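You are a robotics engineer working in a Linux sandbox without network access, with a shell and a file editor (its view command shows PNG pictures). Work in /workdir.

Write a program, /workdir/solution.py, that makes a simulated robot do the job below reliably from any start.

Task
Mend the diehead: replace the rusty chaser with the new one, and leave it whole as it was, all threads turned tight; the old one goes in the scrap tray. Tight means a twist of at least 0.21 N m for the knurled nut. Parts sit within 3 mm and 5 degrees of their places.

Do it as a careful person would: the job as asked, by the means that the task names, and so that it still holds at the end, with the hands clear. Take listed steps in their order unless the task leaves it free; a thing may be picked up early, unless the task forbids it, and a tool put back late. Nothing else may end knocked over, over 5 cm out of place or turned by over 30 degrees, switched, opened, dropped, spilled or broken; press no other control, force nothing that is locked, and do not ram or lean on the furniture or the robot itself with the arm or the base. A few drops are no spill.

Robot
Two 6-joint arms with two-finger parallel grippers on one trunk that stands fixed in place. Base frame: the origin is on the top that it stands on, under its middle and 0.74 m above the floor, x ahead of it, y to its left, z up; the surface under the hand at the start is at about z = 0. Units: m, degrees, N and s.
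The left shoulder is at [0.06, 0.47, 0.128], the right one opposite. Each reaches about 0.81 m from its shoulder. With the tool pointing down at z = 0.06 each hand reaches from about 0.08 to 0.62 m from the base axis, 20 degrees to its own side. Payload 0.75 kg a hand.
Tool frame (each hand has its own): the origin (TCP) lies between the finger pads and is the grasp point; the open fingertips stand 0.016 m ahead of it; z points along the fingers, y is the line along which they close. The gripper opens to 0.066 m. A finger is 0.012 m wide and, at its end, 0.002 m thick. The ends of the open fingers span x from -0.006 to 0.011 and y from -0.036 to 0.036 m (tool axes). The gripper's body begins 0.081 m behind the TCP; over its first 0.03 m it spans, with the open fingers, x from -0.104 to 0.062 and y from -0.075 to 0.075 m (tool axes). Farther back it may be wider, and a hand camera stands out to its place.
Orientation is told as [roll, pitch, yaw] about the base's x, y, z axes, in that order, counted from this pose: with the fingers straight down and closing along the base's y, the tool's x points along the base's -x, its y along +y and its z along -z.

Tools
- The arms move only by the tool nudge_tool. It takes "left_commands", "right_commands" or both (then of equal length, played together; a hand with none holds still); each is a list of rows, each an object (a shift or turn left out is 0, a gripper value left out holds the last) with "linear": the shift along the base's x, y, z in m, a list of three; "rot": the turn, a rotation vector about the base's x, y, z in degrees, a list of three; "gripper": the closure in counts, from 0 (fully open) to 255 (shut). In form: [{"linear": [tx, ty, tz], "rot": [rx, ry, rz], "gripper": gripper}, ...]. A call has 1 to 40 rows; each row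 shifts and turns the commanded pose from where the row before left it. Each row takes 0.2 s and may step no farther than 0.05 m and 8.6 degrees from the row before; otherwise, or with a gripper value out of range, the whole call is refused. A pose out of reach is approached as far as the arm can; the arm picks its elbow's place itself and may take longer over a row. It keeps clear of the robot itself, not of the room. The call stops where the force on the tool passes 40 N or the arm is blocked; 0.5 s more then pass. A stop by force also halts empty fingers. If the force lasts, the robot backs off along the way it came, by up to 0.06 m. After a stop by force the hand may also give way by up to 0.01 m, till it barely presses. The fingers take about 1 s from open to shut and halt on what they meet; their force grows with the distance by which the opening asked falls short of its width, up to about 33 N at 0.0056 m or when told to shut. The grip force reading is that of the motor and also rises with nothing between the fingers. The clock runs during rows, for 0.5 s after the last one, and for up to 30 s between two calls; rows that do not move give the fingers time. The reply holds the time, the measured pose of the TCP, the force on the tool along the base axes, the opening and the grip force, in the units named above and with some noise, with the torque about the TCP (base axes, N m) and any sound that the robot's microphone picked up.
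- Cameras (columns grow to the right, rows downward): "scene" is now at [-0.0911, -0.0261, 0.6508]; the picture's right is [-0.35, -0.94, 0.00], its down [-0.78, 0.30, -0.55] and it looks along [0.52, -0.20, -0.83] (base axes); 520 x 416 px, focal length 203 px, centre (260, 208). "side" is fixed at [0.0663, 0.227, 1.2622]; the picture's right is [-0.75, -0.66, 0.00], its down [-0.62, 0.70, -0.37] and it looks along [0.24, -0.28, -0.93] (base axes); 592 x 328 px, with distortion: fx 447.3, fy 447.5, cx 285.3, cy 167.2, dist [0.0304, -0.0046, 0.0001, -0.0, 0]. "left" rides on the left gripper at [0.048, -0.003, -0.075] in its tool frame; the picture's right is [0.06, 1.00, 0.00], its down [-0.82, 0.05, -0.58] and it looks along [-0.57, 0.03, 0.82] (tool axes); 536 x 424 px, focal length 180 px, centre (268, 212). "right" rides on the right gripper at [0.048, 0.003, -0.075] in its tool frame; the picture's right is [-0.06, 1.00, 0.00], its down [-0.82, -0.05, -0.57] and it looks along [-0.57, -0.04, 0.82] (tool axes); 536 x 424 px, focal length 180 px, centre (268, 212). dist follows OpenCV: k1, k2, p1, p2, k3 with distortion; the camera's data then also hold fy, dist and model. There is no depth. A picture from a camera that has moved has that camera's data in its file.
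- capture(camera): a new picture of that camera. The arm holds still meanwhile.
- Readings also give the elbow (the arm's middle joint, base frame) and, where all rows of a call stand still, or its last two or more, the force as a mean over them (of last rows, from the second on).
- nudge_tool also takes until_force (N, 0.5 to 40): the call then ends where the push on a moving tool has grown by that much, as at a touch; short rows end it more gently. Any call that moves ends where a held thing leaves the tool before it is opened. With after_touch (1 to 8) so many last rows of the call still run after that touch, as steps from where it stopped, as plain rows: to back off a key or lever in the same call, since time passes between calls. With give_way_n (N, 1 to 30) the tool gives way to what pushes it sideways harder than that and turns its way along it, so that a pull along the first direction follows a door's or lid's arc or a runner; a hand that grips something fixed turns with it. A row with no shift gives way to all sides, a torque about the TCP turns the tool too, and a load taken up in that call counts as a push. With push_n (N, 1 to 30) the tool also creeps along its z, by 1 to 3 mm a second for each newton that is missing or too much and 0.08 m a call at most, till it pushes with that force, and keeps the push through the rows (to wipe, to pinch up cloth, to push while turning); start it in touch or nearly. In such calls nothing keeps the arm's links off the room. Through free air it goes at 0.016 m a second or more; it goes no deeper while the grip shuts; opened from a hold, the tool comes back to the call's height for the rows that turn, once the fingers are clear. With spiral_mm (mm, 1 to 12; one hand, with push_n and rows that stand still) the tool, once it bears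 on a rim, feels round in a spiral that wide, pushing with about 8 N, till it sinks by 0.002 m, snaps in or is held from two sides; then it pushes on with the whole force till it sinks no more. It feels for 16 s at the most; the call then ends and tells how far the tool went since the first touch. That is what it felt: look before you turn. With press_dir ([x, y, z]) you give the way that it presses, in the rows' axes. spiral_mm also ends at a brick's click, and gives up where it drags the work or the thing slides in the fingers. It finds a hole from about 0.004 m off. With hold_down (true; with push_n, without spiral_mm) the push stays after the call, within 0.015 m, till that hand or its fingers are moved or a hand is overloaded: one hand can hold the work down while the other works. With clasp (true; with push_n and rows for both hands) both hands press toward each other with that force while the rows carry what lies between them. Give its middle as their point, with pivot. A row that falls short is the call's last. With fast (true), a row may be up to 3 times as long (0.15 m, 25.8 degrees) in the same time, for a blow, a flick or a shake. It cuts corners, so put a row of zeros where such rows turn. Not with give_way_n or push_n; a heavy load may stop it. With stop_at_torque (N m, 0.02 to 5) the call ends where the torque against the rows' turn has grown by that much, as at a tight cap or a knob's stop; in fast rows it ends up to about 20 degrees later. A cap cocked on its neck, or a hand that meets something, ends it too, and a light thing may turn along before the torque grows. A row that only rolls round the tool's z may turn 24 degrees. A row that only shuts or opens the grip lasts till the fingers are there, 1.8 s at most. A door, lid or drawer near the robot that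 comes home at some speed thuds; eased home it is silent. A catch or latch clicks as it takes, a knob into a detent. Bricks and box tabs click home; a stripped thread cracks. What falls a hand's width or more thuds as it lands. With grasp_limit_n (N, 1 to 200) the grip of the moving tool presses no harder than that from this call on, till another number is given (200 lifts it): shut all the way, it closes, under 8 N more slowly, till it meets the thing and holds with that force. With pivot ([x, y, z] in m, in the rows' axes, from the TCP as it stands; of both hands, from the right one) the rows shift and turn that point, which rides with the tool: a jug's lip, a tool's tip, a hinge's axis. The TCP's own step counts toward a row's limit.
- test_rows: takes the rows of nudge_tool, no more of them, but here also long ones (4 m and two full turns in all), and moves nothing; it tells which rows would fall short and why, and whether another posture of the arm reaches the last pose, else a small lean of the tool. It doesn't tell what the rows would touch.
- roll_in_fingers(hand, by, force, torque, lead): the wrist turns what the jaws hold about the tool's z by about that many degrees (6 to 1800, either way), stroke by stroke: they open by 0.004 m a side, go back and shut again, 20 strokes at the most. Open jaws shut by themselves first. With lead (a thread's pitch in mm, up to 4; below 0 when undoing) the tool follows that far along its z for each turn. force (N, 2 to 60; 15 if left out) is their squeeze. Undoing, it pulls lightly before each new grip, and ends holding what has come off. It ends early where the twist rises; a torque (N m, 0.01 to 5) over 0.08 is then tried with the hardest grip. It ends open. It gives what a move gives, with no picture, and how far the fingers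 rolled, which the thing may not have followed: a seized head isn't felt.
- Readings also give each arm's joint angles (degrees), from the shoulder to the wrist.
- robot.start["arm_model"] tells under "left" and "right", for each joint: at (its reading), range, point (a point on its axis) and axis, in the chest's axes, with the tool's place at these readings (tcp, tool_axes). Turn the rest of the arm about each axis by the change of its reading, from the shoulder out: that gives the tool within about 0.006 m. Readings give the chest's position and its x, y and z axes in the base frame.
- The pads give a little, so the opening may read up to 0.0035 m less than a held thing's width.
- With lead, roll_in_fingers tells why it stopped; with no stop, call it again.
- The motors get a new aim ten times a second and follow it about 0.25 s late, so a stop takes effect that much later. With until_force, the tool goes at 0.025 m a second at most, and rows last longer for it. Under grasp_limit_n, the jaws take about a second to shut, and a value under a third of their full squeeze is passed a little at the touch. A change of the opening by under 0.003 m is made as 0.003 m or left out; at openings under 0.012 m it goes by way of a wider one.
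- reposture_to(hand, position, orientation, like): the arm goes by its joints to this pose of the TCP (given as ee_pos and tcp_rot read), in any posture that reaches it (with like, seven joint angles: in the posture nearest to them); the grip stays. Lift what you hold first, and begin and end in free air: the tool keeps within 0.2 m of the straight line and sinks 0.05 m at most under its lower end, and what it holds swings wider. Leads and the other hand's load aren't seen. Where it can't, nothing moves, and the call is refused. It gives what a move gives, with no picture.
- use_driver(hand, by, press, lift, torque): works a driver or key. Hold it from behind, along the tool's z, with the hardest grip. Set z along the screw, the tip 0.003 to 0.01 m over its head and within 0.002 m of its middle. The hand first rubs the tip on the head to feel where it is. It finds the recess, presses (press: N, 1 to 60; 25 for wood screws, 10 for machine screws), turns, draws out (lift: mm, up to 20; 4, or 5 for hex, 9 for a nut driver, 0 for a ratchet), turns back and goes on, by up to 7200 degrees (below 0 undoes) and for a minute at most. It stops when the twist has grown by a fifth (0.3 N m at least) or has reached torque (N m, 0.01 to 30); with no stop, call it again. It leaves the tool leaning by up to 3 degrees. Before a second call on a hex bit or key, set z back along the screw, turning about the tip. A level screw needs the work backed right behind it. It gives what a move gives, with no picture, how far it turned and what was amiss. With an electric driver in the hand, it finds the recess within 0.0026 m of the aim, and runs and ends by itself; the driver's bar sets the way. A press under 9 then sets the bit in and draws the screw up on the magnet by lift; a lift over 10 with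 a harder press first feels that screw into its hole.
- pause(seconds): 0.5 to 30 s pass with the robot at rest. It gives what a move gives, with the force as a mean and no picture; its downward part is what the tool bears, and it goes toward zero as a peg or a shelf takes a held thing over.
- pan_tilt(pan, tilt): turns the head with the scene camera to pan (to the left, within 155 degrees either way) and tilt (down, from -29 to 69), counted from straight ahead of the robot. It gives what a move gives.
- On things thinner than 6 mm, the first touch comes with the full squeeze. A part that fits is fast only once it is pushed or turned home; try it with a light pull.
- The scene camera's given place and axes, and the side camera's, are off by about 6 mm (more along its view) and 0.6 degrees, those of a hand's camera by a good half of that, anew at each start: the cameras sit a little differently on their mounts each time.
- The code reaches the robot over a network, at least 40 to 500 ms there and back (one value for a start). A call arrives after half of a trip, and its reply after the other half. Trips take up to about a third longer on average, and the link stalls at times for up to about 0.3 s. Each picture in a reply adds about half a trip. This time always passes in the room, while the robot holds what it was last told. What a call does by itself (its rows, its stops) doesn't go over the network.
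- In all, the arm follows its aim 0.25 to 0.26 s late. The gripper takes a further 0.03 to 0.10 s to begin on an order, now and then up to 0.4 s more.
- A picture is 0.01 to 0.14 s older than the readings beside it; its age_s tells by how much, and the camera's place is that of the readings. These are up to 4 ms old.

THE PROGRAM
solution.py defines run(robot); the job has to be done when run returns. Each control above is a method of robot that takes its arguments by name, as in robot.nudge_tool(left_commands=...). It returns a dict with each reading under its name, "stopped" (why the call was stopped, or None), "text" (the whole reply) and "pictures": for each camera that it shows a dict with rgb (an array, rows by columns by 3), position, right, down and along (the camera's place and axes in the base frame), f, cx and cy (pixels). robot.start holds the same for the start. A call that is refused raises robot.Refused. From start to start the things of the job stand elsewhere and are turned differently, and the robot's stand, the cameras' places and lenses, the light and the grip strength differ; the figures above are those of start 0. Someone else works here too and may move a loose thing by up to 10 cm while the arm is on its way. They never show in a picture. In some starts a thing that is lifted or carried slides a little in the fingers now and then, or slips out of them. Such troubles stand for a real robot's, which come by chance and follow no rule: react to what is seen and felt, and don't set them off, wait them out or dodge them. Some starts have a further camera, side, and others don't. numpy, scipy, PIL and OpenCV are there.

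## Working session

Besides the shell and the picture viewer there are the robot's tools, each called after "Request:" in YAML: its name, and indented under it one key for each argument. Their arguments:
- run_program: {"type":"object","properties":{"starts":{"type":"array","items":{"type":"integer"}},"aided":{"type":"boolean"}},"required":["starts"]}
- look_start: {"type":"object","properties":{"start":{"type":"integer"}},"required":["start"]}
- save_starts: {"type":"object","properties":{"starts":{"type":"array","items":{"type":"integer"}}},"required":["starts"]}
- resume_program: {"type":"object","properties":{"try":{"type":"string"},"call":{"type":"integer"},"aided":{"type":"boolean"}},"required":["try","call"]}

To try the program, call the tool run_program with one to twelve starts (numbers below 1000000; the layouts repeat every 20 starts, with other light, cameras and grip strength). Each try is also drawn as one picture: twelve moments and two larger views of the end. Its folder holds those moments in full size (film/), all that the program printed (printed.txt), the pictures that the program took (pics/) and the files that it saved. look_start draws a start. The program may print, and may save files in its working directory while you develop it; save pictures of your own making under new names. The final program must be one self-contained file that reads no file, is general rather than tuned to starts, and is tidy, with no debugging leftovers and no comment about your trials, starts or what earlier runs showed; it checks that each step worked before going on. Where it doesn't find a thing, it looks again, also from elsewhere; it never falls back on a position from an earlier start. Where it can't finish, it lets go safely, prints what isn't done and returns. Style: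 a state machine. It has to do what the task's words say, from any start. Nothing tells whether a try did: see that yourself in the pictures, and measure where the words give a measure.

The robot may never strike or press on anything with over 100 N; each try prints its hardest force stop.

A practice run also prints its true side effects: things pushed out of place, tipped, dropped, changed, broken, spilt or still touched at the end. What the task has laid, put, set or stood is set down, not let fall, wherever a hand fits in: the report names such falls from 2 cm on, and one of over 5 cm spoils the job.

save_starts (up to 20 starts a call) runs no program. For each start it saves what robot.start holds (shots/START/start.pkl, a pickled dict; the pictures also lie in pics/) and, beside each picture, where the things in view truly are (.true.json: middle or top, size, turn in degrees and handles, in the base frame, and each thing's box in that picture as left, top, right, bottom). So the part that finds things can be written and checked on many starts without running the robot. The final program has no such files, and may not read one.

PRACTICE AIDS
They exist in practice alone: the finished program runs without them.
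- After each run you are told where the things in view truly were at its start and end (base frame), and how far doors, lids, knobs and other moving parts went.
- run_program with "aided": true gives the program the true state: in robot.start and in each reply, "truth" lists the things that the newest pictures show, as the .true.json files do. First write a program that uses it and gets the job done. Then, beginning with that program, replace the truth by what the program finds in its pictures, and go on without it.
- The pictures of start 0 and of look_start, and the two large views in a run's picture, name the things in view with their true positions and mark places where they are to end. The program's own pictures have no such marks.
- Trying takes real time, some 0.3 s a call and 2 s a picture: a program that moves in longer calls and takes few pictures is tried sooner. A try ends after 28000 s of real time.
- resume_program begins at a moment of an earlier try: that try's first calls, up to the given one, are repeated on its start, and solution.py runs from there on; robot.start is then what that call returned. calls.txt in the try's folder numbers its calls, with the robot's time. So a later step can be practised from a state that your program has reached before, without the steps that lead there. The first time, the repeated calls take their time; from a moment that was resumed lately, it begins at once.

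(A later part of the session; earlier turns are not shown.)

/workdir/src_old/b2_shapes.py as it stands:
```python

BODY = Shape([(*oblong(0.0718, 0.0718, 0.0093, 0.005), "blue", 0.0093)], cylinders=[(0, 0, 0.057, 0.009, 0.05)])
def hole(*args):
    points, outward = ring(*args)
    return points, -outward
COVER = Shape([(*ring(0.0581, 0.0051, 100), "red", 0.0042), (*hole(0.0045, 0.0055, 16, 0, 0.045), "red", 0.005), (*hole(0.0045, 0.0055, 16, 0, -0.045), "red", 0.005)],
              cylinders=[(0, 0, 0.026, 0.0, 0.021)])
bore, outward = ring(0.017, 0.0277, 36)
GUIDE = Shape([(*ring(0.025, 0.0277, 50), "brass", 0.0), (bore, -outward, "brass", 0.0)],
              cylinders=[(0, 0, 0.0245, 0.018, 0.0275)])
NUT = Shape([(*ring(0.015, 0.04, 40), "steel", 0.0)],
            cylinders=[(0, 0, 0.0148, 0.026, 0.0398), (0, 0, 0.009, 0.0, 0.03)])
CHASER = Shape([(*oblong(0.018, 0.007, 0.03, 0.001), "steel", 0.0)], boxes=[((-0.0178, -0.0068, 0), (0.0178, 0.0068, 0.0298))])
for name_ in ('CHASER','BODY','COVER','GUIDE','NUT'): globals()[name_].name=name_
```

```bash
            for _ in range(60):
                if snug and hand.twist < TIGHT and hand.roll < STROKE / 2:
                    hand.spin(0.06, rest=3)
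            tight = snug and hand.twist >= TIGHT
            hand.jaws(nut.grip.opening)
            if tight:
                hand.move(raised(hand.pose, 0.03), step=0.006)
                return
        raise Trouble(f"the {nut.name} doesn't get tight")
E
cat > src/e_job.py <<'E'


# ---------------------------------------------------------------- the job

class Job(Bench):
    """The state machine. Each state does one step, unless that is done already, and names the next."""

    def find_die_head(self):
        for hand in self.hands:
            self.retire(hand)
        for pan in (0, 20, -20):
            self.link.call("pan_tilt", pan=pan, tilt=60)
            picture = self.link.capture("scene")
            for cover in picture.search(COVER, (0.3, 0.0), 0.3, self.cover.seat[2, 3], 0.003):
                origins = [upright(*cover[:2, 3], 0, yaw) for yaw in np.radians(np.arange(-90, 90))]
                scores = [picture.fitness(BODY, origin, 0.005)
                          + sum(picture.fitness(NUT, origin @ nut.seat, 0.005) for nut in self.nuts) / 4
                          for origin in origins]
                if max(scores) > 0.5:
                    self.link.origin = origins[np.argmax(scores)]
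                    return "calibrate"
        raise Trouble("the die head can't be seen")

    def calibrate(self):
        for hand in self.hands:
            hand.forget()
            self.overlook(hand, np.zeros(3), 0.2)
            picture = hand.capture()
            for cover in picture.search(COVER, (0, 0), 0.07, self.cover.seat[2, 3])[:1]:
                hand.align(picture, self.cover.seat[:3, 3], cover[:3, 3])
            self.look(hand, picture=picture, reach=16)
            for height, swing in ((0.17, 1.6), (0.15, -1.6), (0.17, 0.0)):
                self.overlook(hand, np.zeros(3), height, swing)
                self.look(hand, reach=12)
            if not (self.cover.recognised and self.body.recognised):
                raise Trouble(f"the {hand.side} camera doesn't recognise the die head")
        self.new.lost = self.tray.lost = True
        return "remove_guide"

    def take_off(self, part):
        if part.seated:
            self.fetch(part, [part.pose])
            self.park(part)

    def remove_guide(self):
        self.take_off(self.guide)
        return "remove_nuts"

    def remove_nuts(self):
        for nut in self.nuts:
            if nut.seated:
                self.unscrew(nut)
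                self.park(nut)
        return "remove_cover"

    def remove_cover(self):
        self.take_off(self.cover)
        return "find_rusty_chaser"

    def find_rusty_chaser(self):
        for hand, swing in product(self.nearest_hands(np.zeros(3)), SWINGS):
            self.overlook(hand, np.zeros(3), 0.14, swing)
            picture = self.look(hand)
            rust = [picture.material("rust", apply(slot, RUSTY_CHASER.borders(0.003)[:1])).mean() for slot in SLOTS]
            if max(rust) > sorted(rust)[-2] + 0.3:
                self.rusty.pose = self.rusty.seat = self.new.seat = self.chasers.pop(np.argmax(rust)).seat
                self.rusty.seated = True
                return "scrap_rusty_chaser"
        raise Trouble("no chaser looks rusty")

    def scrap_rusty_chaser(self):
        if not self.rusty.done:
            tray = self.tray.pose
            goal = self.fetch(self.rusty, [tray @ upright(x, y, TRAY_FLOOR, yaw) for x, y in TRAY_PLACES
                                           for yaw in (0, np.pi / 2)])
            hand = self.rusty.hand
            self.travel(hand, hand.within_reach(raised(goal, 0.08) @ inverse(self.rusty.pose)))
            self.expect(hand, self.tray, 0.03)
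            self.set_down(self.rusty, self.tray.pose @ inverse(tray) @ goal)
            self.rusty.done = True
        return "find_teeth"

    def greyness(self, end):
        """How grey (1) rather than green (0) the new chaser's -x end looks if it stands at the pose end.

        The plain end mirrors the mat, the teeth mirror the room. An end that is out of sight gives 0.5.
        """
        views = [(hand, end @ upright(0, 0, 0, swing) @ pointing_down(-0.045, 0, 0.105))
                 for swing in (0.0, 0.5, -0.5) for hand in self.nearest_hands(end[:3, 3])]
        for hand, view in views:
            if hand.strain(view) < np.inf:
                self.travel(hand, view, WIDE_OPEN)
                before = self.new.pose
                self.expect(hand, self.new, 0.02)
                y, z = np.meshgrid(np.linspace(-0.004, 0.004, 9), np.linspace(0.01, 0.026, 12))
                face = apply(self.new.pose @ inverse(before) @ end, np.dstack([np.full_like(y, -0.018), y, z]))
                picture = hand.capture()
                red, green, _ = sample(picture.rgb, picture.project(face)).mean(axis=(0, 1))
                return float(ramp(red / (green + 1), 0.68, 0.92))
        return 0.5

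    def find_teeth(self):
        for _ in range(3):
            if self.new.oriented or self.new.seated:
                return "fit_new_chaser"
            grey = [self.greyness(self.new.pose @ upright(0, 0, 0, yaw)) for yaw in (0, np.pi)]
            if max(grey) - min(grey) > 0.3:
                self.new.pose = self.new.pose @ upright(0, 0, 0, np.pi * np.argmax(grey))
                self.new.oriented = True
            else:
                self.relay(self.new, self.nearest_hands(self.new.seat[:3, 3])[0])
        raise Trouble("the new chaser's teeth can't be made out")

    def refit(self, part, lead=0.0):
        """Put a part into its seat, unless a look shows it there."""
        if not (part.seated and self.check_seat(part)):
            if part.lost:
                raise Trouble(f"the {part.name} isn't in its seat")
            self.take_off(part)
            self.fetch(part, [part.seat])
            self.insert(part, lead)
        part.done = True

    def fit_new_chaser(self):
        if not self.new.done:
            if not self.new.oriented:
                self.take_off(self.new)
                return "find_teeth"
            self.refit(self.new, lead=0.0015)
        return "fit_cover"

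    def fit_cover(self):
        if not self.cover.done:
            self.refit(self.cover)
        return "fit_nuts"

    def fit_nuts(self):
        for nut in self.nuts:
            if nut.done:
                continue
            if nut.seated:
                self.unscrew(nut)
            else:
                self.fetch(nut, [nut.seat @ upright(0, 0, 0, yaw) for yaw in (0, np.pi)])
            hand = self.start_thread(nut)
            self.screw_down(nut, hand)
            if not self.sits(hand, nut):
                raise Trouble(f"the {nut.name} is tight before it is down")
            nut.done = True
        return "fit_guide"

    def fit_guide(self):
        self.refit(self.guide)
        return "inspect"

    def inspect(self):
        """Look once more at all that is in sight, and go back for what isn't right."""
        for part in [self.guide, *self.nuts]:
            part.done = self.check_seat(part) or self.check_seat(part)
        hand = self.nearest_hands(self.tray.middle)[0]
        self.overlook(hand, self.tray.middle, 0.15)
        self.expect(hand, self.tray, 0.03)
        if not (self.sight(hand, self.rusty, 0.03) or self.confirm(self.rusty)):
            self.rusty.lost, self.rusty.done = True, False
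        return "withdraw" if all(part.done for part in self.movable) else "scrap_rusty_chaser"

    def withdraw(self):
        for hand in self.hands:
            self.retire(hand)
        return "finished"

    def free_hands(self):
        """Set down what a hand still holds after a trouble, or note that it is lost."""
        for hand in self.hands:
            held = self.load(hand)
            if held and not hand.grips(held.grip.width):
                held.pose, held.hand, held.lost = held.place, None, True
            elif held in self.nuts and held.near_seat:
                self.leave_on_stud(held)
            elif held:
                hand.move(raised(hand.pose, 0.025), step=0.005)
                self.park(held)
            elif hand.read("gripper_force") > 5:
                hand.jaws(hand.read("width") + 0.014)

    def give_up(self):
        """Lower what is still held till it touches, let go, withdraw, and tell what isn't done."""
        for hand in self.hands:
            with suppress(Trouble):
                held = self.load(hand)
                if held:
                    hand.move(raised(hand.pose, -held.place[2, 3]), step=0.004, touching=True, until_force=15)
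                hand.jaws(WIDE_OPEN)
                self.retire(hand)
        for part in self.movable:
            if not part.done:
                goal = "in the scrap tray" if part is self.rusty else "fitted to the mended die head"
                print(f"Not done: the {part.name} isn't {goal}.")

    def work(self, state):
        """Run the states; before each, free the hands and find what is lost."""
        attempts = Counter()
        while state != "finished":
            attempts[state] += 1
            if attempts[state] > 10:
                self.give_up()
                return
            try:
                self.free_hands()
                for part in [self.tray, *self.movable]:
                    if part.lost:
                        self.locate(part)
                state = getattr(self, state)()
            except (Trouble, np.linalg.LinAlgError) as trouble:
                print(f"{state}: {trouble}")
        print("Done: the new chaser is in, the die head is whole and the rusty chaser is in the scrap tray.")


def run(robot):
    Job(robot).work("find_die_head")
E
sed -i 's/^from collections import Counter/from collections import Counter\nfrom contextlib import suppress/; /^FINGERTIPS/d' src/a_geom.py; grep -n FINGERTIPS src/*.py
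```

```text
(no output)
```

```bash
cd /workdir && wc -l src/*.py && cat mk.sh && cat src/a_geom.py && cat src/b_vision.py
```

```text
  146 src/a_geom.py
  114 src/b2_shapes.py
   80 src/b3_search.py
  299 src/b_vision.py
  366 src/c_hand.py
  498 src/d_bench.py
  156 src/dbg.py
  220 src/e_job.py
 1879 total
# mk.sh [final]
if [ "$1" = final ]; then cat src/a_geom.py src/b_vision.py src/b2_shapes.py src/b3_search.py src/c_hand.py src/d_bench.py src/e_job.py > solution.py
else cat src/a_geom.py src/b_vision.py src/b2_shapes.py src/b3_search.py src/c_hand.py src/d_bench.py src/e_job.py src/dbg.py > solution.py; fi
python3 -m py_compile solution.py; python3 -m pyflakes solution.py 2>/dev/null | head
"""Mend the die head: swap its rusty chaser for the new one and put it together again.

Each hand calibrates itself against the die head with its own camera. All poses are 4 x 4
matrices in the die head's frame (origin on the bench under its middle, the studs on the
y axis) unless said otherwise. Lengths are in metres, angles in radians.
"""

from collections import Counter
from contextlib import suppress
from itertools import product

import cv2
import numpy as np
from scipy.spatial.transform import Rotation

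# ---------------------------------------------------------------- geometry

UP = np.array([0.0, 0.0, 1.0])
FINGERS_DOWN = np.diag([-1.0, 1.0, -1.0])


def frame(rot=None, pos=(0.0, 0.0, 0.0)):
    m = np.eye(4)
    if rot is not None:
        m[:3, :3] = rot
    m[:3, 3] = pos
    return m


def inverse(m):
    return frame(m[:3, :3].T, -m[:3, :3].T @ m[:3, 3])


def apply(m, points):
    return np.asarray(points, float) @ m[:3, :3].T + m[:3, 3]


def turn(vector):
    return cv2.Rodrigues(np.asarray(vector, float))[0]


def turn_of(rot):
    return Rotation.from_matrix(rot).as_rotvec()


def nudged(m, twist):
    """The pose m, shifted by twist[:3] and turned about its own origin by twist[3:]."""
    return frame(turn(twist[3:]) @ m[:3, :3], m[:3, 3] + twist[:3])


def gap(a, b):
    """The twist that takes pose b to pose a."""
    return np.r_[a[:3, 3] - b[:3, 3], turn_of(a[:3, :3] @ b[:3, :3].T)]


def raised(m, dz):
    return frame(m[:3, :3], m[:3, 3] + dz * UP)


def upright(x, y, z=0.0, yaw=0.0):
    return frame(turn(UP * yaw), (x, y, z))


def pointing_down(x, y, z, yaw=0.0):
    return frame(turn(UP * yaw) @ FINGERS_DOWN, (x, y, z))


def yaw_of(m):
    return np.arctan2(-m[0, 1], m[1, 1])


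def heading(vector):
    return np.arctan2(vector[1], vector[0])


def tilt_of(m):
    return np.arccos(np.clip(m[..., 2, 2], -1.0, 1.0))


def wrap(angle, period=2 * np.pi):
    return (angle + period / 2) % period - period / 2


def norm(v):
    return float(np.linalg.norm(v))


def ramp(x, low, high):
    return np.clip((x - low) / (high - low), 0.0, 1.0)


class Chain:
    """Nominal kinematics of one arm, in the base frame."""

    JOINTS = [0, 1, 3, 4, 5, 6]

    def __init__(self, start, side):
        model = start["arm_model"][side]
        chest = frame(np.array(start["chest axes"], float).T, start["chest position"])
        self.at = np.radians(model["at"])[self.JOINTS]
        self.limits = np.radians(model["range"])[self.JOINTS]
        self.points = apply(chest, model["point"])[self.JOINTS]
        axes = np.array(model["axis"])[self.JOINTS] @ chest[:3, :3].T
        self.axes = axes / np.linalg.norm(axes, axis=1)[:, None]
        tool = Rotation.from_matrix(np.array(model["tool_axes"]).T).as_matrix()
        self.tool = chest @ frame(tool, model["tcp"])
        self.roll_sense = np.sign(self.axes[5] @ self.tool[:3, 2])

    def forward(self, q):
        """Tool pose and Jacobian at the joint angles q."""
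        m, axes, points = np.eye(4), np.zeros((6, 3)), np.zeros((6, 3))
        for j in range(6):
            axes[j] = m[:3, :3] @ self.axes[j]
            points[j] = m[:3, :3] @ self.points[j] + m[:3, 3]
            rot = turn(self.axes[j] * (q[j] - self.at[j]))
            m = m @ frame(rot, self.points[j] - rot @ self.points[j])
        m = m @ self.tool
        return m, np.vstack([np.cross(axes, m[:3, 3] - points).T, axes.T])

    def guess(self, goal):
        """Joint angles with the elbow up that face a tool pose."""
        swing = wrap(heading(goal[:3, 3] - self.points[0]) - heading(self.points[4] - self.points[0]))
        q = np.array([self.at[0] + swing * self.axes[0, 2], 0.4, 1.3, 0.0, 1.5, 0.0])
        q[5] = self.roll_sense * heading(self.forward(q)[0][:3, :3].T @ goal[:3, 0])
        return q

    def solve(self, goal, q=None):
        """Joint angles (near q, if given) for a tool pose, or None if there are none."""
        q = self.guess(goal) if q is None else np.array(q, float)
        for _ in range(25):
            m, jac = self.forward(q)
            error = gap(goal, m)
            if np.abs(error).max() < 1e-5:
                return q
            step = np.linalg.solve(jac.T @ jac + 1e-5 * np.eye(6), jac.T @ error)
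            q += step * min(1.0, 0.4 / np.abs(step).max())
            q[2] = max(q[2], 0.25)
        return None

    def refine(self, pose, q):
        """Coarse joint readings, sharpened by the finer reading of the tool's pose."""
        m, jac = self.forward(q)
        weight = np.array([1e8] * 3 + [1e6] * 3)
        lhs = jac.T @ (weight[:, None] * jac) + 3e5 * np.eye(6)
        return q + np.linalg.solve(lhs, jac.T @ (weight * gap(pose, m)))


# ---------------------------------------------------------------- pictures

MAT_COLOUR = np.array([95.0, 130.0, 103.0])


def likeness(kind, rgb):
    """How much (0 to 1) balanced colours look like a material."""
    r, g, b = rgb[..., 0], rgb[..., 1], rgb[..., 2]
    total = r + g + b + 20
    green, blue = g / (r + 1), b / (r + 1)
    if kind == "red":
        return ramp((r - 1.55 * g) / total, -0.03, 0.06) * ramp(r, 25, 45)
    if kind == "blue":
        return ramp((b - np.maximum(g, r)) / total, 0.02, 0.08)
    if kind == "brass":
        return (ramp((g - b) / total, 0.05, 0.1) * ramp((r - g) / total, 0.0, 0.04)
                * ramp(green, 0.45, 0.6) * ramp(total, 95, 135))
    if kind == "rust":
        return ramp(-green, -0.82, -0.7) * ramp(green - blue, 0.06, 0.14) * ramp(r, 35, 55)
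    if kind == "yellow":
        return ramp(green - blue, 0.3, 0.45) * ramp(-green, -1.15, -1.02) * ramp(r, 35, 60)
    if kind == "steel":
        return ramp(-(abs(r - g) + abs(g - b)) / total, -0.09, -0.045) * ramp(total, 100, 160)
    if kind == "mat":
        hue = np.hypot(r / (g + 1) - MAT_COLOUR[0] / MAT_COLOUR[1], b / (g + 1) - MAT_COLOUR[2] / MAT_COLOUR[1])
        return ramp(-hue, -0.2, -0.12) * ramp(g, 35, 55)
    return ramp(-total, -130, -80)


def sample(image, pixels):
    pixels = pixels.astype(np.float32)
    return cv2.remap(image, pixels[..., 0], pixels[..., 1], cv2.INTER_LINEAR, borderMode=cv2.BORDER_REPLICATE)


class Picture:
    """A camera picture whose colours are balanced on the green bench mat."""

    def __init__(self, shot):
        rgb = shot["rgb"].astype(np.float32)
        r, g, b = rgb[::3, ::3].reshape(-1, 3).T
        mat = (g > 1.12 * r) & (g > 1.03 * b) & (g > 40) & (r > 0.5 * g) & (b > 0.5 * g)
        if mat.sum() > 200:
            rgb *= (MAT_COLOUR / [np.median(c[mat]) for c in (r, g, b)]).astype(np.float32)
        self.rgb = rgb
        self.f = shot["f"]
        self.centre = np.array([shot["cx"], shot["cy"]]) - 0.5
        axes = np.array([shot["right"], shot["down"], shot["along"]]).T
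        self.read_pose = frame(Rotation.from_matrix(axes).as_matrix(), shot["position"])
        self.pose = self.read_pose
        self.covered = np.zeros(rgb.shape[:2], bool)

    def project(self, points):
        local = (np.asarray(points) - self.pose[:3, 3]) @ self.pose[:3, :3]
        return self.f * local[..., :2] / np.maximum(local[..., 2:], 1e-3) + self.centre

    def within(self, pixels, margin=4):
        return ((pixels > margin) & (pixels < np.array(self.rgb.shape[1::-1]) - 1 - margin)).all(-1)

    def shows(self, pixels):
        """Whether the pixels lie in the picture and clear of the fingers."""
        shown = self.within(pixels)
        at = np.round(pixels[shown]).astype(int)
        shown[shown] = ~self.covered[at[:, 1], at[:, 0]]
        return shown

    def material(self, kind, points):
        """How much each point of a grid looks like a material; 0 where it is out of sight."""
        pixels = self.project(points)
        return likeness(kind, sample(self.rgb, pixels)) * self.shows(pixels)

    def fitness(self, shape, pose, margin):
        """How clearly (up to 1) the shape's material ends at its outline, if it stands at pose."""
        inside, outside = self.material(shape.kind, apply(pose, shape.borders(margin))).mean(axis=1)
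        return inside - outside

    def silhouette(self, corners):
        """Mask of the pixels that the convex body with these corners covers."""
        mask = np.zeros(self.covered.shape, np.uint8)
        pixels = np.round(np.clip(self.project(corners), -999, 1999)).astype(np.int32)
        return cv2.fillConvexPoly(mask, cv2.convexHull(pixels), 1)

    def span(self, shape):
        """About how many pixels long the shape looks."""
        return np.hypot(2 * shape.radius, shape.height) * self.f / self.pose[2, 3]

    def clues(self, shape, known):
        """For each pixel, 1 if it may show the shape and -1 if not; 0 if a finger or a known part accounts for it."""
        explained = np.zeros(self.covered.shape, bool)
        for part in sorted(known, key=lambda part: part.pose[2, 3]):
            for corners in part.shape.corners:
                mask = self.silhouette(apply(part.pose, corners))
                if part.shape.kind == shape.kind:
                    explained |= cv2.dilate(mask, np.ones((5, 5), np.uint8)) > 0
                elif part.shape is COVER:
                    explained &= mask == 0
        clues = 2 * likeness(shape.kind, self.rgb) - 1
        clues = np.where(explained, np.minimum(clues, 0), clues) * ~self.covered
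        _, patches, stats, _ = cv2.connectedComponentsWithStats(np.uint8(clues > 0), connectivity=4)
        too_large = stats[patches, cv2.CC_STAT_AREA] > 2 * self.span(shape) ** 2
        clues[too_large] = np.minimum(clues[too_large], -0.2)
        return np.pad(clues[1:-1, 1:-1], 1).astype(np.float32)

    def sets_off(self, shape, pose):
        """Whether none of the shape's material borders on its silhouette, if it is at pose."""
        solid = self.silhouette(apply(pose, np.vstack(shape.corners)))
        distance = cv2.distanceTransform(1 - solid, cv2.DIST_L2, 3)
        band = (distance > 2) & (distance < 5)
        return band.any() and likeness(shape.kind, self.rgb[band]).mean() < 0.12

    def search(self, shape, centre, radius, floor=0.0, cell=0.0015, least=0.4):
        """The likeliest upright poses of a shape that stands at the height floor, best first."""
        steps = np.arange(-radius - shape.radius, radius + shape.radius, cell)
        x, y = np.meshgrid(centre[0] + steps, centre[1] + steps)
        seen = self.material(shape.kind, np.dstack([x, y, np.full_like(x, floor + shape.points[0, 2])]))
        seen = cv2.GaussianBlur(seen.astype(np.float32), (0, 0), 0.6)
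        margin = 0.03 * shape.radius + 1.4 * cell
        half = int((shape.radius + margin) / cell) + 2
        yaws = np.arange(0, shape.period, 1.5 * cell / shape.radius) if shape.period else [0.0]
        scores = []
        for yaw in yaws:
            stencil = np.zeros((2 * half + 1,) * 2, np.float32)
            for sign, border in zip((1, -1), apply(upright(0, 0, 0, yaw), shape.borders(margin))):
                at = np.round(border[:, :2] / cell).astype(int) + half
                np.add.at(stencil, (at[:, 1], at[:, 0]), sign / len(border))
            scores.append(cv2.filter2D(seen, -1, stencil, borderType=cv2.BORDER_CONSTANT))
        best, score = np.argmax(scores, axis=0), np.max(scores, axis=0)
        score[np.hypot(x - centre[0], y - centre[1]) > radius] = 0
        poses = []
        while len(poses) < 6 and score.max() > least:
            at = np.unravel_index(score.argmax(), score.shape)
            poses.append(upright(x[at], y[at], floor, yaws[best[at]]))
            score[np.hypot(x - x[at], y - y[at]) < 1.5 * shape.radius] = 0
        return poses

    def find_edges(self, pixels, normals, kind, reach):
        """Along each outward normal, the offset at which the material ends, and whether it does."""
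        steps = np.arange(-reach - 4, reach + 4.01, 0.5)
        profile = sample(self.rgb, pixels[:, None] + steps[None, :, None] * normals[:, None])
        inside = likeness(kind, profile)

        def window(values, first, last):
            return np.mean([values[:, 8 + k:len(steps) - 8 + k] for k in range(first, last + 1)], axis=0)

        contrast = np.linalg.norm(window(profile, 1, 2) - window(profile, -2, -1), axis=2)
        beyond = window(inside, 2, 6) * (0.4 if kind == "steel" else 0.95)
        score = (window(inside, -6, -2) * (1 - beyond) * np.sqrt(np.minimum(contrast, 60))
                 * (1 + contrast / 500) * (contrast > 8) * np.exp(-0.5 * (steps[8:-8] / (0.8 * reach)) ** 2))
        rows, best = np.arange(len(pixels)), score.argmax(axis=1)
        near = profile[rows[:, None], best[:, None] + 8 + np.arange(-5, 6)]
        first = near[:, :2].mean(axis=1)
        change = near[:, -2:].mean(axis=1) - first
        share = ((near - first[:, None]) * change[:, None]).sum(2) / ((change ** 2).sum(1)[:, None] + 1e-6)
        offsets = steps[8:-8][best] + 0.5 * (5.5 - np.clip(share, 0, 1).sum(axis=1))
        return offsets, (score[rows, best] > 1.0) & self.within(pixels + offsets[:, None] * normals)


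# ---------------------------------------------------------------- models of the parts

def ring(radius, z, count, x=0.0, y=0.0):
    angles = np.linspace(0, 2 * np.pi, count, endpoint=False)
    out = np.c_[np.cos(angles), np.sin(angles), np.zeros(count)]
    return np.array([x, y, z]) + radius * out, out


def hole(*where):
    points, outward = ring(*where)
    return points, -outward


def oblong(half_x, half_y, z, spacing):
    points, normals = [], []
    for out, half, span in (((1, 0), half_x, half_y), ((-1, 0), half_x, half_y),
                            ((0, 1), half_y, half_x), ((0, -1), half_y, half_x)):
        out = np.array([*out, 0.0])
        along = np.linspace(-1, 1, int(2 * span / spacing) + 2)[1:-1, None] * span
        points.append(out * half + along * np.cross(UP, out) + z * UP)
        normals.append(np.tile(out, (len(along), 1)))
    return np.vstack(points), np.vstack(normals)


class Shape:
    """Upright solids of one material, less a bore and slots, and their level outlines.

    An outline is (points, outward normals, depth). Where the wall under it faces the camera, its
    silhouette lies lower by that depth, or is of no use if that is nan. The shape looks the same
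    again after a turn of period, or is round if that is 0. It can rest at the tilts rests (degrees).
    """

    def __init__(self, kind, period, outlines, cylinders=(), boxes=(), bore=0.0, slots=(), rests=(0, 180)):
        self.kind, self.period, self.rests = kind, period, np.radians(rests)
        self.cylinders, self.boxes, self.bore, self.slots = cylinders, boxes, bore, slots
        self.points = np.vstack([o[0] for o in outlines])
        self.normals = np.vstack([o[1] for o in outlines])
        self.depths = np.concatenate([np.broadcast_to(o[2], len(o[0])) for o in outlines])
        self.corners = [np.array(list(product(*zip(low, high)))) for low, high in boxes]
        self.corners += [np.vstack([ring(radius, z, 24, x, y)[0] for z in (low, high)])
                         for x, y, radius, low, high in cylinders]
        self.radius = np.linalg.norm(self.points[:, :2], axis=1).max()
        self.height = np.vstack(self.corners)[:, 2].max()
        self.middle = upright(0, 0, self.height / 2)

    def borders(self, margin):
        """Points just inside and just outside the outlines."""
        return np.array([self.points - margin * self.normals, self.points + margin * self.normals])

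    def edges(self, eye):
        """Points, tangents and outward directions of the outlines as seen from eye."""
        drop = np.where(((eye - self.points) * self.normals).sum(axis=1) > 0, self.depths, 0.0)
        sure = ~np.isnan(drop)
        return (self.points - np.outer(drop, UP))[sure], np.cross(UP, self.normals[sure]), self.normals[sure]

    def distance(self, points):
        """About how far each point lies outside the solids; below 0 if it is inside."""
        x, y, z = np.moveaxis(points, -1, 0)
        apart = [np.maximum(np.hypot(x - a, y - b) - radius, np.maximum(low - z, z - high))
                 for a, b, radius, low, high in self.cylinders]
        apart += [np.maximum(low - points, points - high).max(axis=-1) for low, high in self.boxes]
        hollows = [0.001 - shape.distance(apply(inverse(pose), points)) for shape, pose in self.slots]
        hollows += [self.bore - np.hypot(x, y)] if self.bore else []
        return np.max([np.min(apart, axis=0), *hollows], axis=0)

    def skin(self, count):
        """Points spread evenly over the outer surface, and the normals there."""
        reach = np.array([self.radius, self.radius, self.height / 2]) + 0.001
        points = self.middle[:3, 3] + reach * np.random.default_rng(0).uniform(-1, 1, (100 * count, 3))
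        apart = self.distance(points)
        normals = np.stack([(self.distance(points + 1e-7 * e) - apart) / 1e-7 for e in np.eye(3)], axis=1)
        outer = (np.abs(apart) < 0.001) & ((points * normals)[:, :2].sum(axis=1) > -1e-4)
        return (points - apart[:, None] * normals)[outer][:count], normals[outer][:count]

    def resting(self, rot, x, y):
        """The pose with that rotation in which it rests on the bench with its middle over x, y."""
        pose = frame(rot, (x, y, 0.0)) @ inverse(self.middle)
        return raised(pose, -apply(pose, np.vstack(self.corners))[:, 2].min())

    def hides(self, eye, points):
        """Whether the solids stand between the eye and each point."""
        ray = eye - points
        ray[np.abs(ray) < 1e-9] = 1e-9
        hidden = np.zeros(len(points), bool)
        for x, y, radius, low, high in self.cylinders:
            rel = points[:, :2] - (x, y)
            a, b = (ray[:, :2] ** 2).sum(1), (rel * ray[:, :2]).sum(1)
            square = b * b - a * ((rel ** 2).sum(1) - radius ** 2)
            root = np.sqrt(np.maximum(square, 0))
            levels = np.sort((np.array([low, high]) - points[:, 2:]) / ray[:, 2:], axis=1)
            enter = np.maximum((-b - root) / a, levels[:, 0])
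            leave = np.minimum((-b + root) / a, levels[:, 1])
            hidden |= (square > 0) & (leave > np.maximum(enter, 0.06))
        for low, high in self.boxes:
            ends = np.sort([(np.array(low) - points) / ray, (np.array(high) - points) / ray], axis=0)
            hidden |= ends[1].min(axis=1) > np.maximum(ends[0].max(axis=1), 0.06)
        return hidden


class Fingers:
    """The straight silhouette edges of the two fingers at an opening, in the tool frame."""

    kind = "dark"
    LINES = np.array([[[0.01829, 0.0236, -0.03429], [0.00797, 0.00197, 0.01614]],
                      [[0.00773, -0.00012, 0.01505], [-0.00038, -0.00004, 0.01544]],
                      [[-0.00195, 0.00014, 0.01442], [-0.02567, 0.00671, -0.05124]]])

    def __init__(self, width):
        self.width = width
        self.lines = [(self.LINES + (0, width / 2, 0)) * (1, side, 1) for side in (1, -1)]
        points, tangents, outward = [], [], []
        for side, lines in zip((1, -1), self.lines):
            for (a, b), shares in zip(lines, (np.linspace(0.05, 0.95, 20), np.linspace(0.3, 0.7, 4),
                                              np.linspace(0.05, 0.95, 24))):
                points.append(a + shares[:, None] * (b - a))
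                tangents.append(np.tile((b - a) / norm(b - a), (len(shares), 1)))
                outward.append(tangents[-1] * side)
        self.points, self.tangents, self.sense = np.vstack(points), np.vstack(tangents), np.vstack(outward)

    def edges(self, eye):
        return self.points, self.tangents, np.cross(self.points - eye, self.sense)

    def hides(self, eye, points):
        return np.zeros(len(points), bool)

    def bulk(self):
        """Points all over the fingers' ends."""
        along, across, through = np.meshgrid(np.linspace(0, 1, 12), np.linspace(0, 1, 4), (0, 1))
        x = -0.003 - 0.017 * along + across * (0.012 + 0.027 * along)
        y = self.width / 2 + through * (0.002 + 0.022 * along)
        return np.vstack([np.stack([x, side * y, 0.0155 - 0.05 * along], axis=-1).reshape(-1, 3) for side in (1, -1)])

    def shadow(self, picture, tool):
        """Mask of the pixels that the fingers cover, with a small margin."""
        mask = np.zeros(picture.rgb.shape[:2], np.uint8)
        for side, lines in zip((1, -1), self.lines):
            outer, tip, inner, root = picture.project(apply(tool, [lines[0, 0], *lines[1], lines[2, 1]]))
            bulge = outer + (0, -12)
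            corners = [bulge + (600 * side, -30), bulge, outer, tip, inner, inner + 3 * (root - inner),
                       root + (600 * side, 600)]
            cv2.fillPoly(mask, [np.round(corners).astype(np.int32)], 1)
        return cv2.dilate(mask, cv2.getStructuringElement(cv2.MORPH_ELLIPSE, (7, 7))) > 0
```

```bash
cd /workdir && cat src/b2_shapes.py src/b3_search.py
```

```text
class Grip:
    """How a part is held: its width there, the opening to come with, the height held and the tool's headings."""

    def __init__(self, width, opening, height, offset, yaws):
        self.width, self.opening, self.height, self.offset = width, opening, height, offset
        self.yaws = np.radians(yaws)

    def tool(self, yaw, lean=0.0, ahead=0.01):
        """The tool's pose in the part's frame, leaning about the held point, which lies ahead of the TCP."""
        leaning = pointing_down(0, 0, self.height, yaw) @ frame(turn((0, lean, 0)))
        return leaning @ frame(None, (-self.offset, 0, -ahead))


class Part:
    """A shape at a pose: in the die head's frame or, while a hand holds it, in the tool's.

    The first of its grips is the usual one; the others are for when it has fallen over.
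    It starts to enter its seat at the height entry above it.
    """

    def __init__(self, name, shape, grips=(None,), seat=None, entry=0.0):
        self.name, self.shape, self.grips, self.grip = name, shape, grips, grips[0]
        self.seat, self.pose, self.seated, self.entry = seat, seat, seat is not None, entry
        self.hand = None
        self.lost = self.oriented = self.done = False
        self.shown = self.matched = 0

    @property
    def place(self):
        """Its pose in the die head's frame, held or not."""
        return self.hand.pose @ self.pose if self.hand else self.pose

    @property
    def middle(self):
        return (self.place @ self.shape.middle)[:3, 3]

    @property
    def stands(self):
        """Whether it stands upright on the bench."""
        return tilt_of(self.pose) < 0.2 and self.pose[2, 3] < 0.006

    @property
    def near_seat(self):
        """Whether it is on its way straight into its seat, or in it."""
        return (self.seat is not None and tilt_of(self.place) < 0.12
                and norm(gap(self.place, self.seat)[:2]) < 0.004
                and -0.004 < self.place[2, 3] - self.seat[2, 3] < self.entry + 0.002)

    @property
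    def recognised(self):
        """Whether most of its outline was found in the last picture."""
        return self.matched > max(0.45 * self.shown, 0.2 * len(self.shape.points))

    def turned_like(self, pose):
        """Of the upright poses that look the same as pose, the one that is turned most like the part."""
        change = wrap(yaw_of(pose) - yaw_of(self.pose), self.shape.period) if self.shape.period else 0.0
        return upright(*pose[:3, 3], yaw_of(self.pose) + change)


def chaser_shape(kind, side_depth, end_depth):
    points, normals = oblong(0.018, 0.007, 0.03, 0.001)
    return Shape(kind, np.pi, [(points, normals, np.where(normals[:, 0] == 0, side_depth, end_depth))],
                 boxes=[((-0.018, -0.007, 0), (0.018, 0.007, 0.03))], rests=(0, 90, 180))


# A chaser's x axis points out of the die head, so its teeth are on its -x end.
SLOTS = [upright(0, 0, 0, np.radians(yaw)) @ upright(0.034, 0, 0.03) for yaw in (45, 135, 225, 315)]
STUD_TOP = 0.074

CHASER, RUSTY_CHASER = chaser_shape("steel", 0.0, np.nan), chaser_shape("rust", 0.03, 0.03)
BODY = Shape("blue", np.pi / 2, [(*oblong(0.0718, 0.0718, 0.0093, 0.005), 0.0093)],
             boxes=[((-0.0718, -0.0718, 0), (0.0718, 0.0718, 0.0093))], cylinders=[(0, 0, 0.057, 0.009, 0.046)],
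             bore=0.021, slots=[(CHASER, slot) for slot in SLOTS])
STUDS = Shape("steel", np.pi, [(*ring(0.09, 0.0, 4), 0.0)],
              cylinders=[(0, y, 0.004, 0.046, STUD_TOP) for y in (0.045, -0.045)]
              + [(x, y, 0.008, 0.009, 0.016) for x, y in product((0.058, -0.058), repeat=2)])
COVER = Shape("red", np.pi, [(*ring(0.0581, 0.0051, 100), 0.0042), (*hole(0.0045, 0.0055, 16, 0, 0.045), 0.005),
                             (*hole(0.0045, 0.0055, 16, 0, -0.045), 0.005)],
              cylinders=[(0, 0, 0.058, 0.0, 0.0055), (0, 0, 0.026, 0.0, 0.021)], bore=0.021)
GUIDE = Shape("brass", 0, [(*ring(0.025, 0.0277, 50), 0.0), (*hole(0.017, 0.0277, 36), 0.0)],
              cylinders=[(0, 0, 0.025, 0.018, 0.028), (0, 0, 0.02, 0.0, 0.028)], bore=0.017, rests=(0, 75, 90, 180))
NUT = Shape("steel", 0, [(*ring(0.015, 0.04, 40), 0.0)],
            cylinders=[(0, 0, 0.0148, 0.027, 0.04), (0, 0, 0.008, 0.0, 0.04)], rests=(0, 76, 90, 180))
TRAY = Shape("yellow", np.pi, [(*oblong(0.065, 0.05, 0.03, 0.005), 0.0)],
             boxes=[((x - 0.0015, -0.05, 0), (x + 0.0015, 0.05, 0.03)) for x in (0.0635, -0.0635)]
             + [((-0.065, y - 0.0015, 0), (0.065, y + 0.0015, 0.03)) for y in (0.0485, -0.0485)]
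             + [((-0.065, -0.05, 0), (0.065, 0.05, 0.004))])
GRIPPER_BODY = np.array(list(product(np.linspace(-0.11, 0.068, 16), np.linspace(-0.08, 0.08, 15), (-0.075, -0.11))))

WIDE_OPEN = 0.066
ALL_ROUND = range(0, 360, 30)
COVER_GRIPS = [Grip(0.052, WIDE_OPEN, 0.015, 0.001, (90, -90)), Grip(0.052, WIDE_OPEN, 0.015, 0.003, ALL_ROUND)]
GUIDE_GRIPS = [Grip(0.05, WIDE_OPEN, 0.026, 0.001, (90, -90)), Grip(0.05, WIDE_OPEN, 0.022, 0.003, ALL_ROUND),
               Grip(0.04, 0.06, 0.007, 0.003, ALL_ROUND)]
NUT_GRIPS = [Grip(0.03, 0.048, 0.026, 0.0, ALL_ROUND), Grip(0.03, 0.046, 0.0335, 0.003, ALL_ROUND),
             Grip(0.016, 0.032, 0.012, 0.003, ALL_ROUND), Grip(0.016, 0.028, 0.005, 0.003, ALL_ROUND)]
CHASER_GRIPS = [Grip(0.014, 0.026, 0.025, 0.003, (180, 0)), Grip(0.014, 0.028, 0.018, 0.003, (180, 0)),
                Grip(0.036, 0.052, 0.018, 0.003, (90, -90))]

LEANS = (0.0, 0.12, -0.12, 0.24, -0.24, 0.36, -0.36, 0.5, -0.5)
SWINGS = (0.0, 1.2, 2.4, -1.2, -2.4)
STROKE = 5.0
TIGHT = 0.42
TRAY_FLOOR = 0.004
TRAY_PLACES = ((0, 0), (0.025, 0.012), (-0.025, 0.012), (0.025, -0.012), (-0.025, -0.012))

# How far a part may be from where it is thought to be: shifts, then turns.
FIXED = np.zeros(6)
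ON_BENCH = np.array([0.005, 0.005, 0.0, 0.0, 0.0, 0.1])
ON_STUD = np.array([0.0, 0.0, 0.003, 0.0, 0.0, 0.0])
IN_SEAT = np.array([0.0005, 0.0005, 0.003, 0.03, 0.03, 0.02])
IN_HAND = np.array([0.0006, 0.0003, 0.003, 0.005, 0.06, 0.01])


# ---------------------------------------------------------------- finding parts in pictures

def apart_from(parts, points):
    """How far each point lies from the nearest of the parts."""
    distances = [part.shape.distance(apply(inverse(part.pose), points)) for part in parts]
    return np.min([np.ones(points.shape[:-1]), *distances], axis=0)


class Survey:
    """Pictures from several sides, in which a fallen part is sought in any pose that the known parts leave it."""

    def __init__(self, shape, pictures, known):
        self.shape, self.known = shape, known
        self.views = [(picture, picture.clues(shape, known)) for picture in pictures]
        points, self.normals = shape.skin(300)
        self.points = points - shape.middle[:3, 3]
        self.random = np.random.default_rng(0)

    def spots(self, centre, radius):
        """Points where the pictures agree on a patch of the shape's material, best first."""
        steps = np.arange(-radius, radius, 0.005)
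        grid = np.stack(np.meshgrid(centre[0] + steps, centre[1] + steps, np.arange(0.01, 0.12, 0.006)), axis=-1)
        grid = grid.reshape(-1, len(steps), 3)
        score = np.zeros(grid.shape[:2])
        for picture, clues in self.views:
            blurred = cv2.GaussianBlur(clues, (0, 0), 0.12 * picture.span(self.shape))
            score += np.clip(sample(blurred + 0.8 * (clues != 0), picture.project(grid)), -0.2, 1.2)
        room = np.minimum(apart_from(self.known, grid), grid[..., 2])
        score *= (room > 0) & (room < self.shape.height)
        spots = []
        while len(spots) < 6 and score.max() > 1.0:
            spots.append(grid[np.unravel_index(score.argmax(), score.shape)])
            score[np.linalg.norm(grid - spots[-1], axis=-1) < self.shape.radius + 0.02] = 0
        return spots

    def evidence(self, rots, points):
        """For each pose, the clues summed over the surface that should show its material, and that surface.

        Bright metal shows its own colour only where it mirrors what is above it.
        """
        total, area = np.zeros(len(rots)), np.zeros(len(rots))
        rise = rots[:, 2] @ self.normals.T
        for picture, clues in self.views:
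            sight = picture.pose[:3, 3] - points.mean(axis=1)
            sight /= np.linalg.norm(sight, axis=1)[:, None]
            weight = np.maximum(np.einsum("ni,nij->nj", sight, rots) @ self.normals.T, 0)
            if self.shape.kind in ("steel", "brass"):
                weight *= ramp(2 * weight * rise - sight[:, 2:], 0.1, 0.5)
            seen = sample(clues, picture.project(points))
            total += (weight * seen).sum(axis=1)
            area += (weight * (seen != 0)).sum(axis=1)
        return total, area

    def refine(self, spot):
        """The resting pose near a spot that explains most of the clues, its score, and how well they fill it."""
        near = [part for part in self.known if norm(part.pose[:2, 3] - spot[:2]) < part.shape.radius + 0.09]
        rots = Rotation.from_quat(self.random.normal(size=(2000, 4))).as_matrix()
        middles = spot + self.random.normal(size=(2000, 3)) * 0.4 * self.shape.radius
        for size in np.geomspace(1, 0.06, 14):
            points = self.points @ rots.transpose(0, 2, 1) + middles[:, None]
            total, area = self.evidence(rots, points)
            apart = apart_from(near, points).min(axis=1)
            afloat = np.abs(np.minimum(apart, points[..., 2].min(axis=1)))
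            unsteady = np.abs(tilt_of(rots)[:, None] - self.shape.rests).min(axis=1) * ramp(apart, 0.002, 0.005)
            score = total / (0.2 * len(self.points) * len(self.views)) - (1.1 - size) * (60 * afloat + 0.5 * unsteady)
            best = np.argsort(-score)[:40]
            pose = frame(rots[best[0]], middles[best[0]]) @ inverse(self.shape.middle)
            fill = total[best[0]] / (area[best[0]] + 0.03 * len(self.points))
            jolt = size * self.random.normal(size=(400, 6)) * (np.arange(400) >= 40)[:, None]
            rots = Rotation.from_rotvec(0.4 * jolt[:, :3]).as_matrix() @ np.tile(rots[best], (10, 1, 1))
            middles = 0.005 * jolt[:, 3:] + np.tile(middles[best], (10, 1))
        return pose, score.max(), fill

    def find(self, centre, radius):
        """The poses near centre in which the pictures show the shape, best first."""
        found = sorted((self.refine(spot) for spot in self.spots(centre, radius)), key=lambda fit: -fit[1])
        return [pose for pose, score, fill in found if score > 0.08 and fill > 0.25
                and np.mean([picture.sets_off(self.shape, pose) for picture, _ in self.views]) > 0.3]
```

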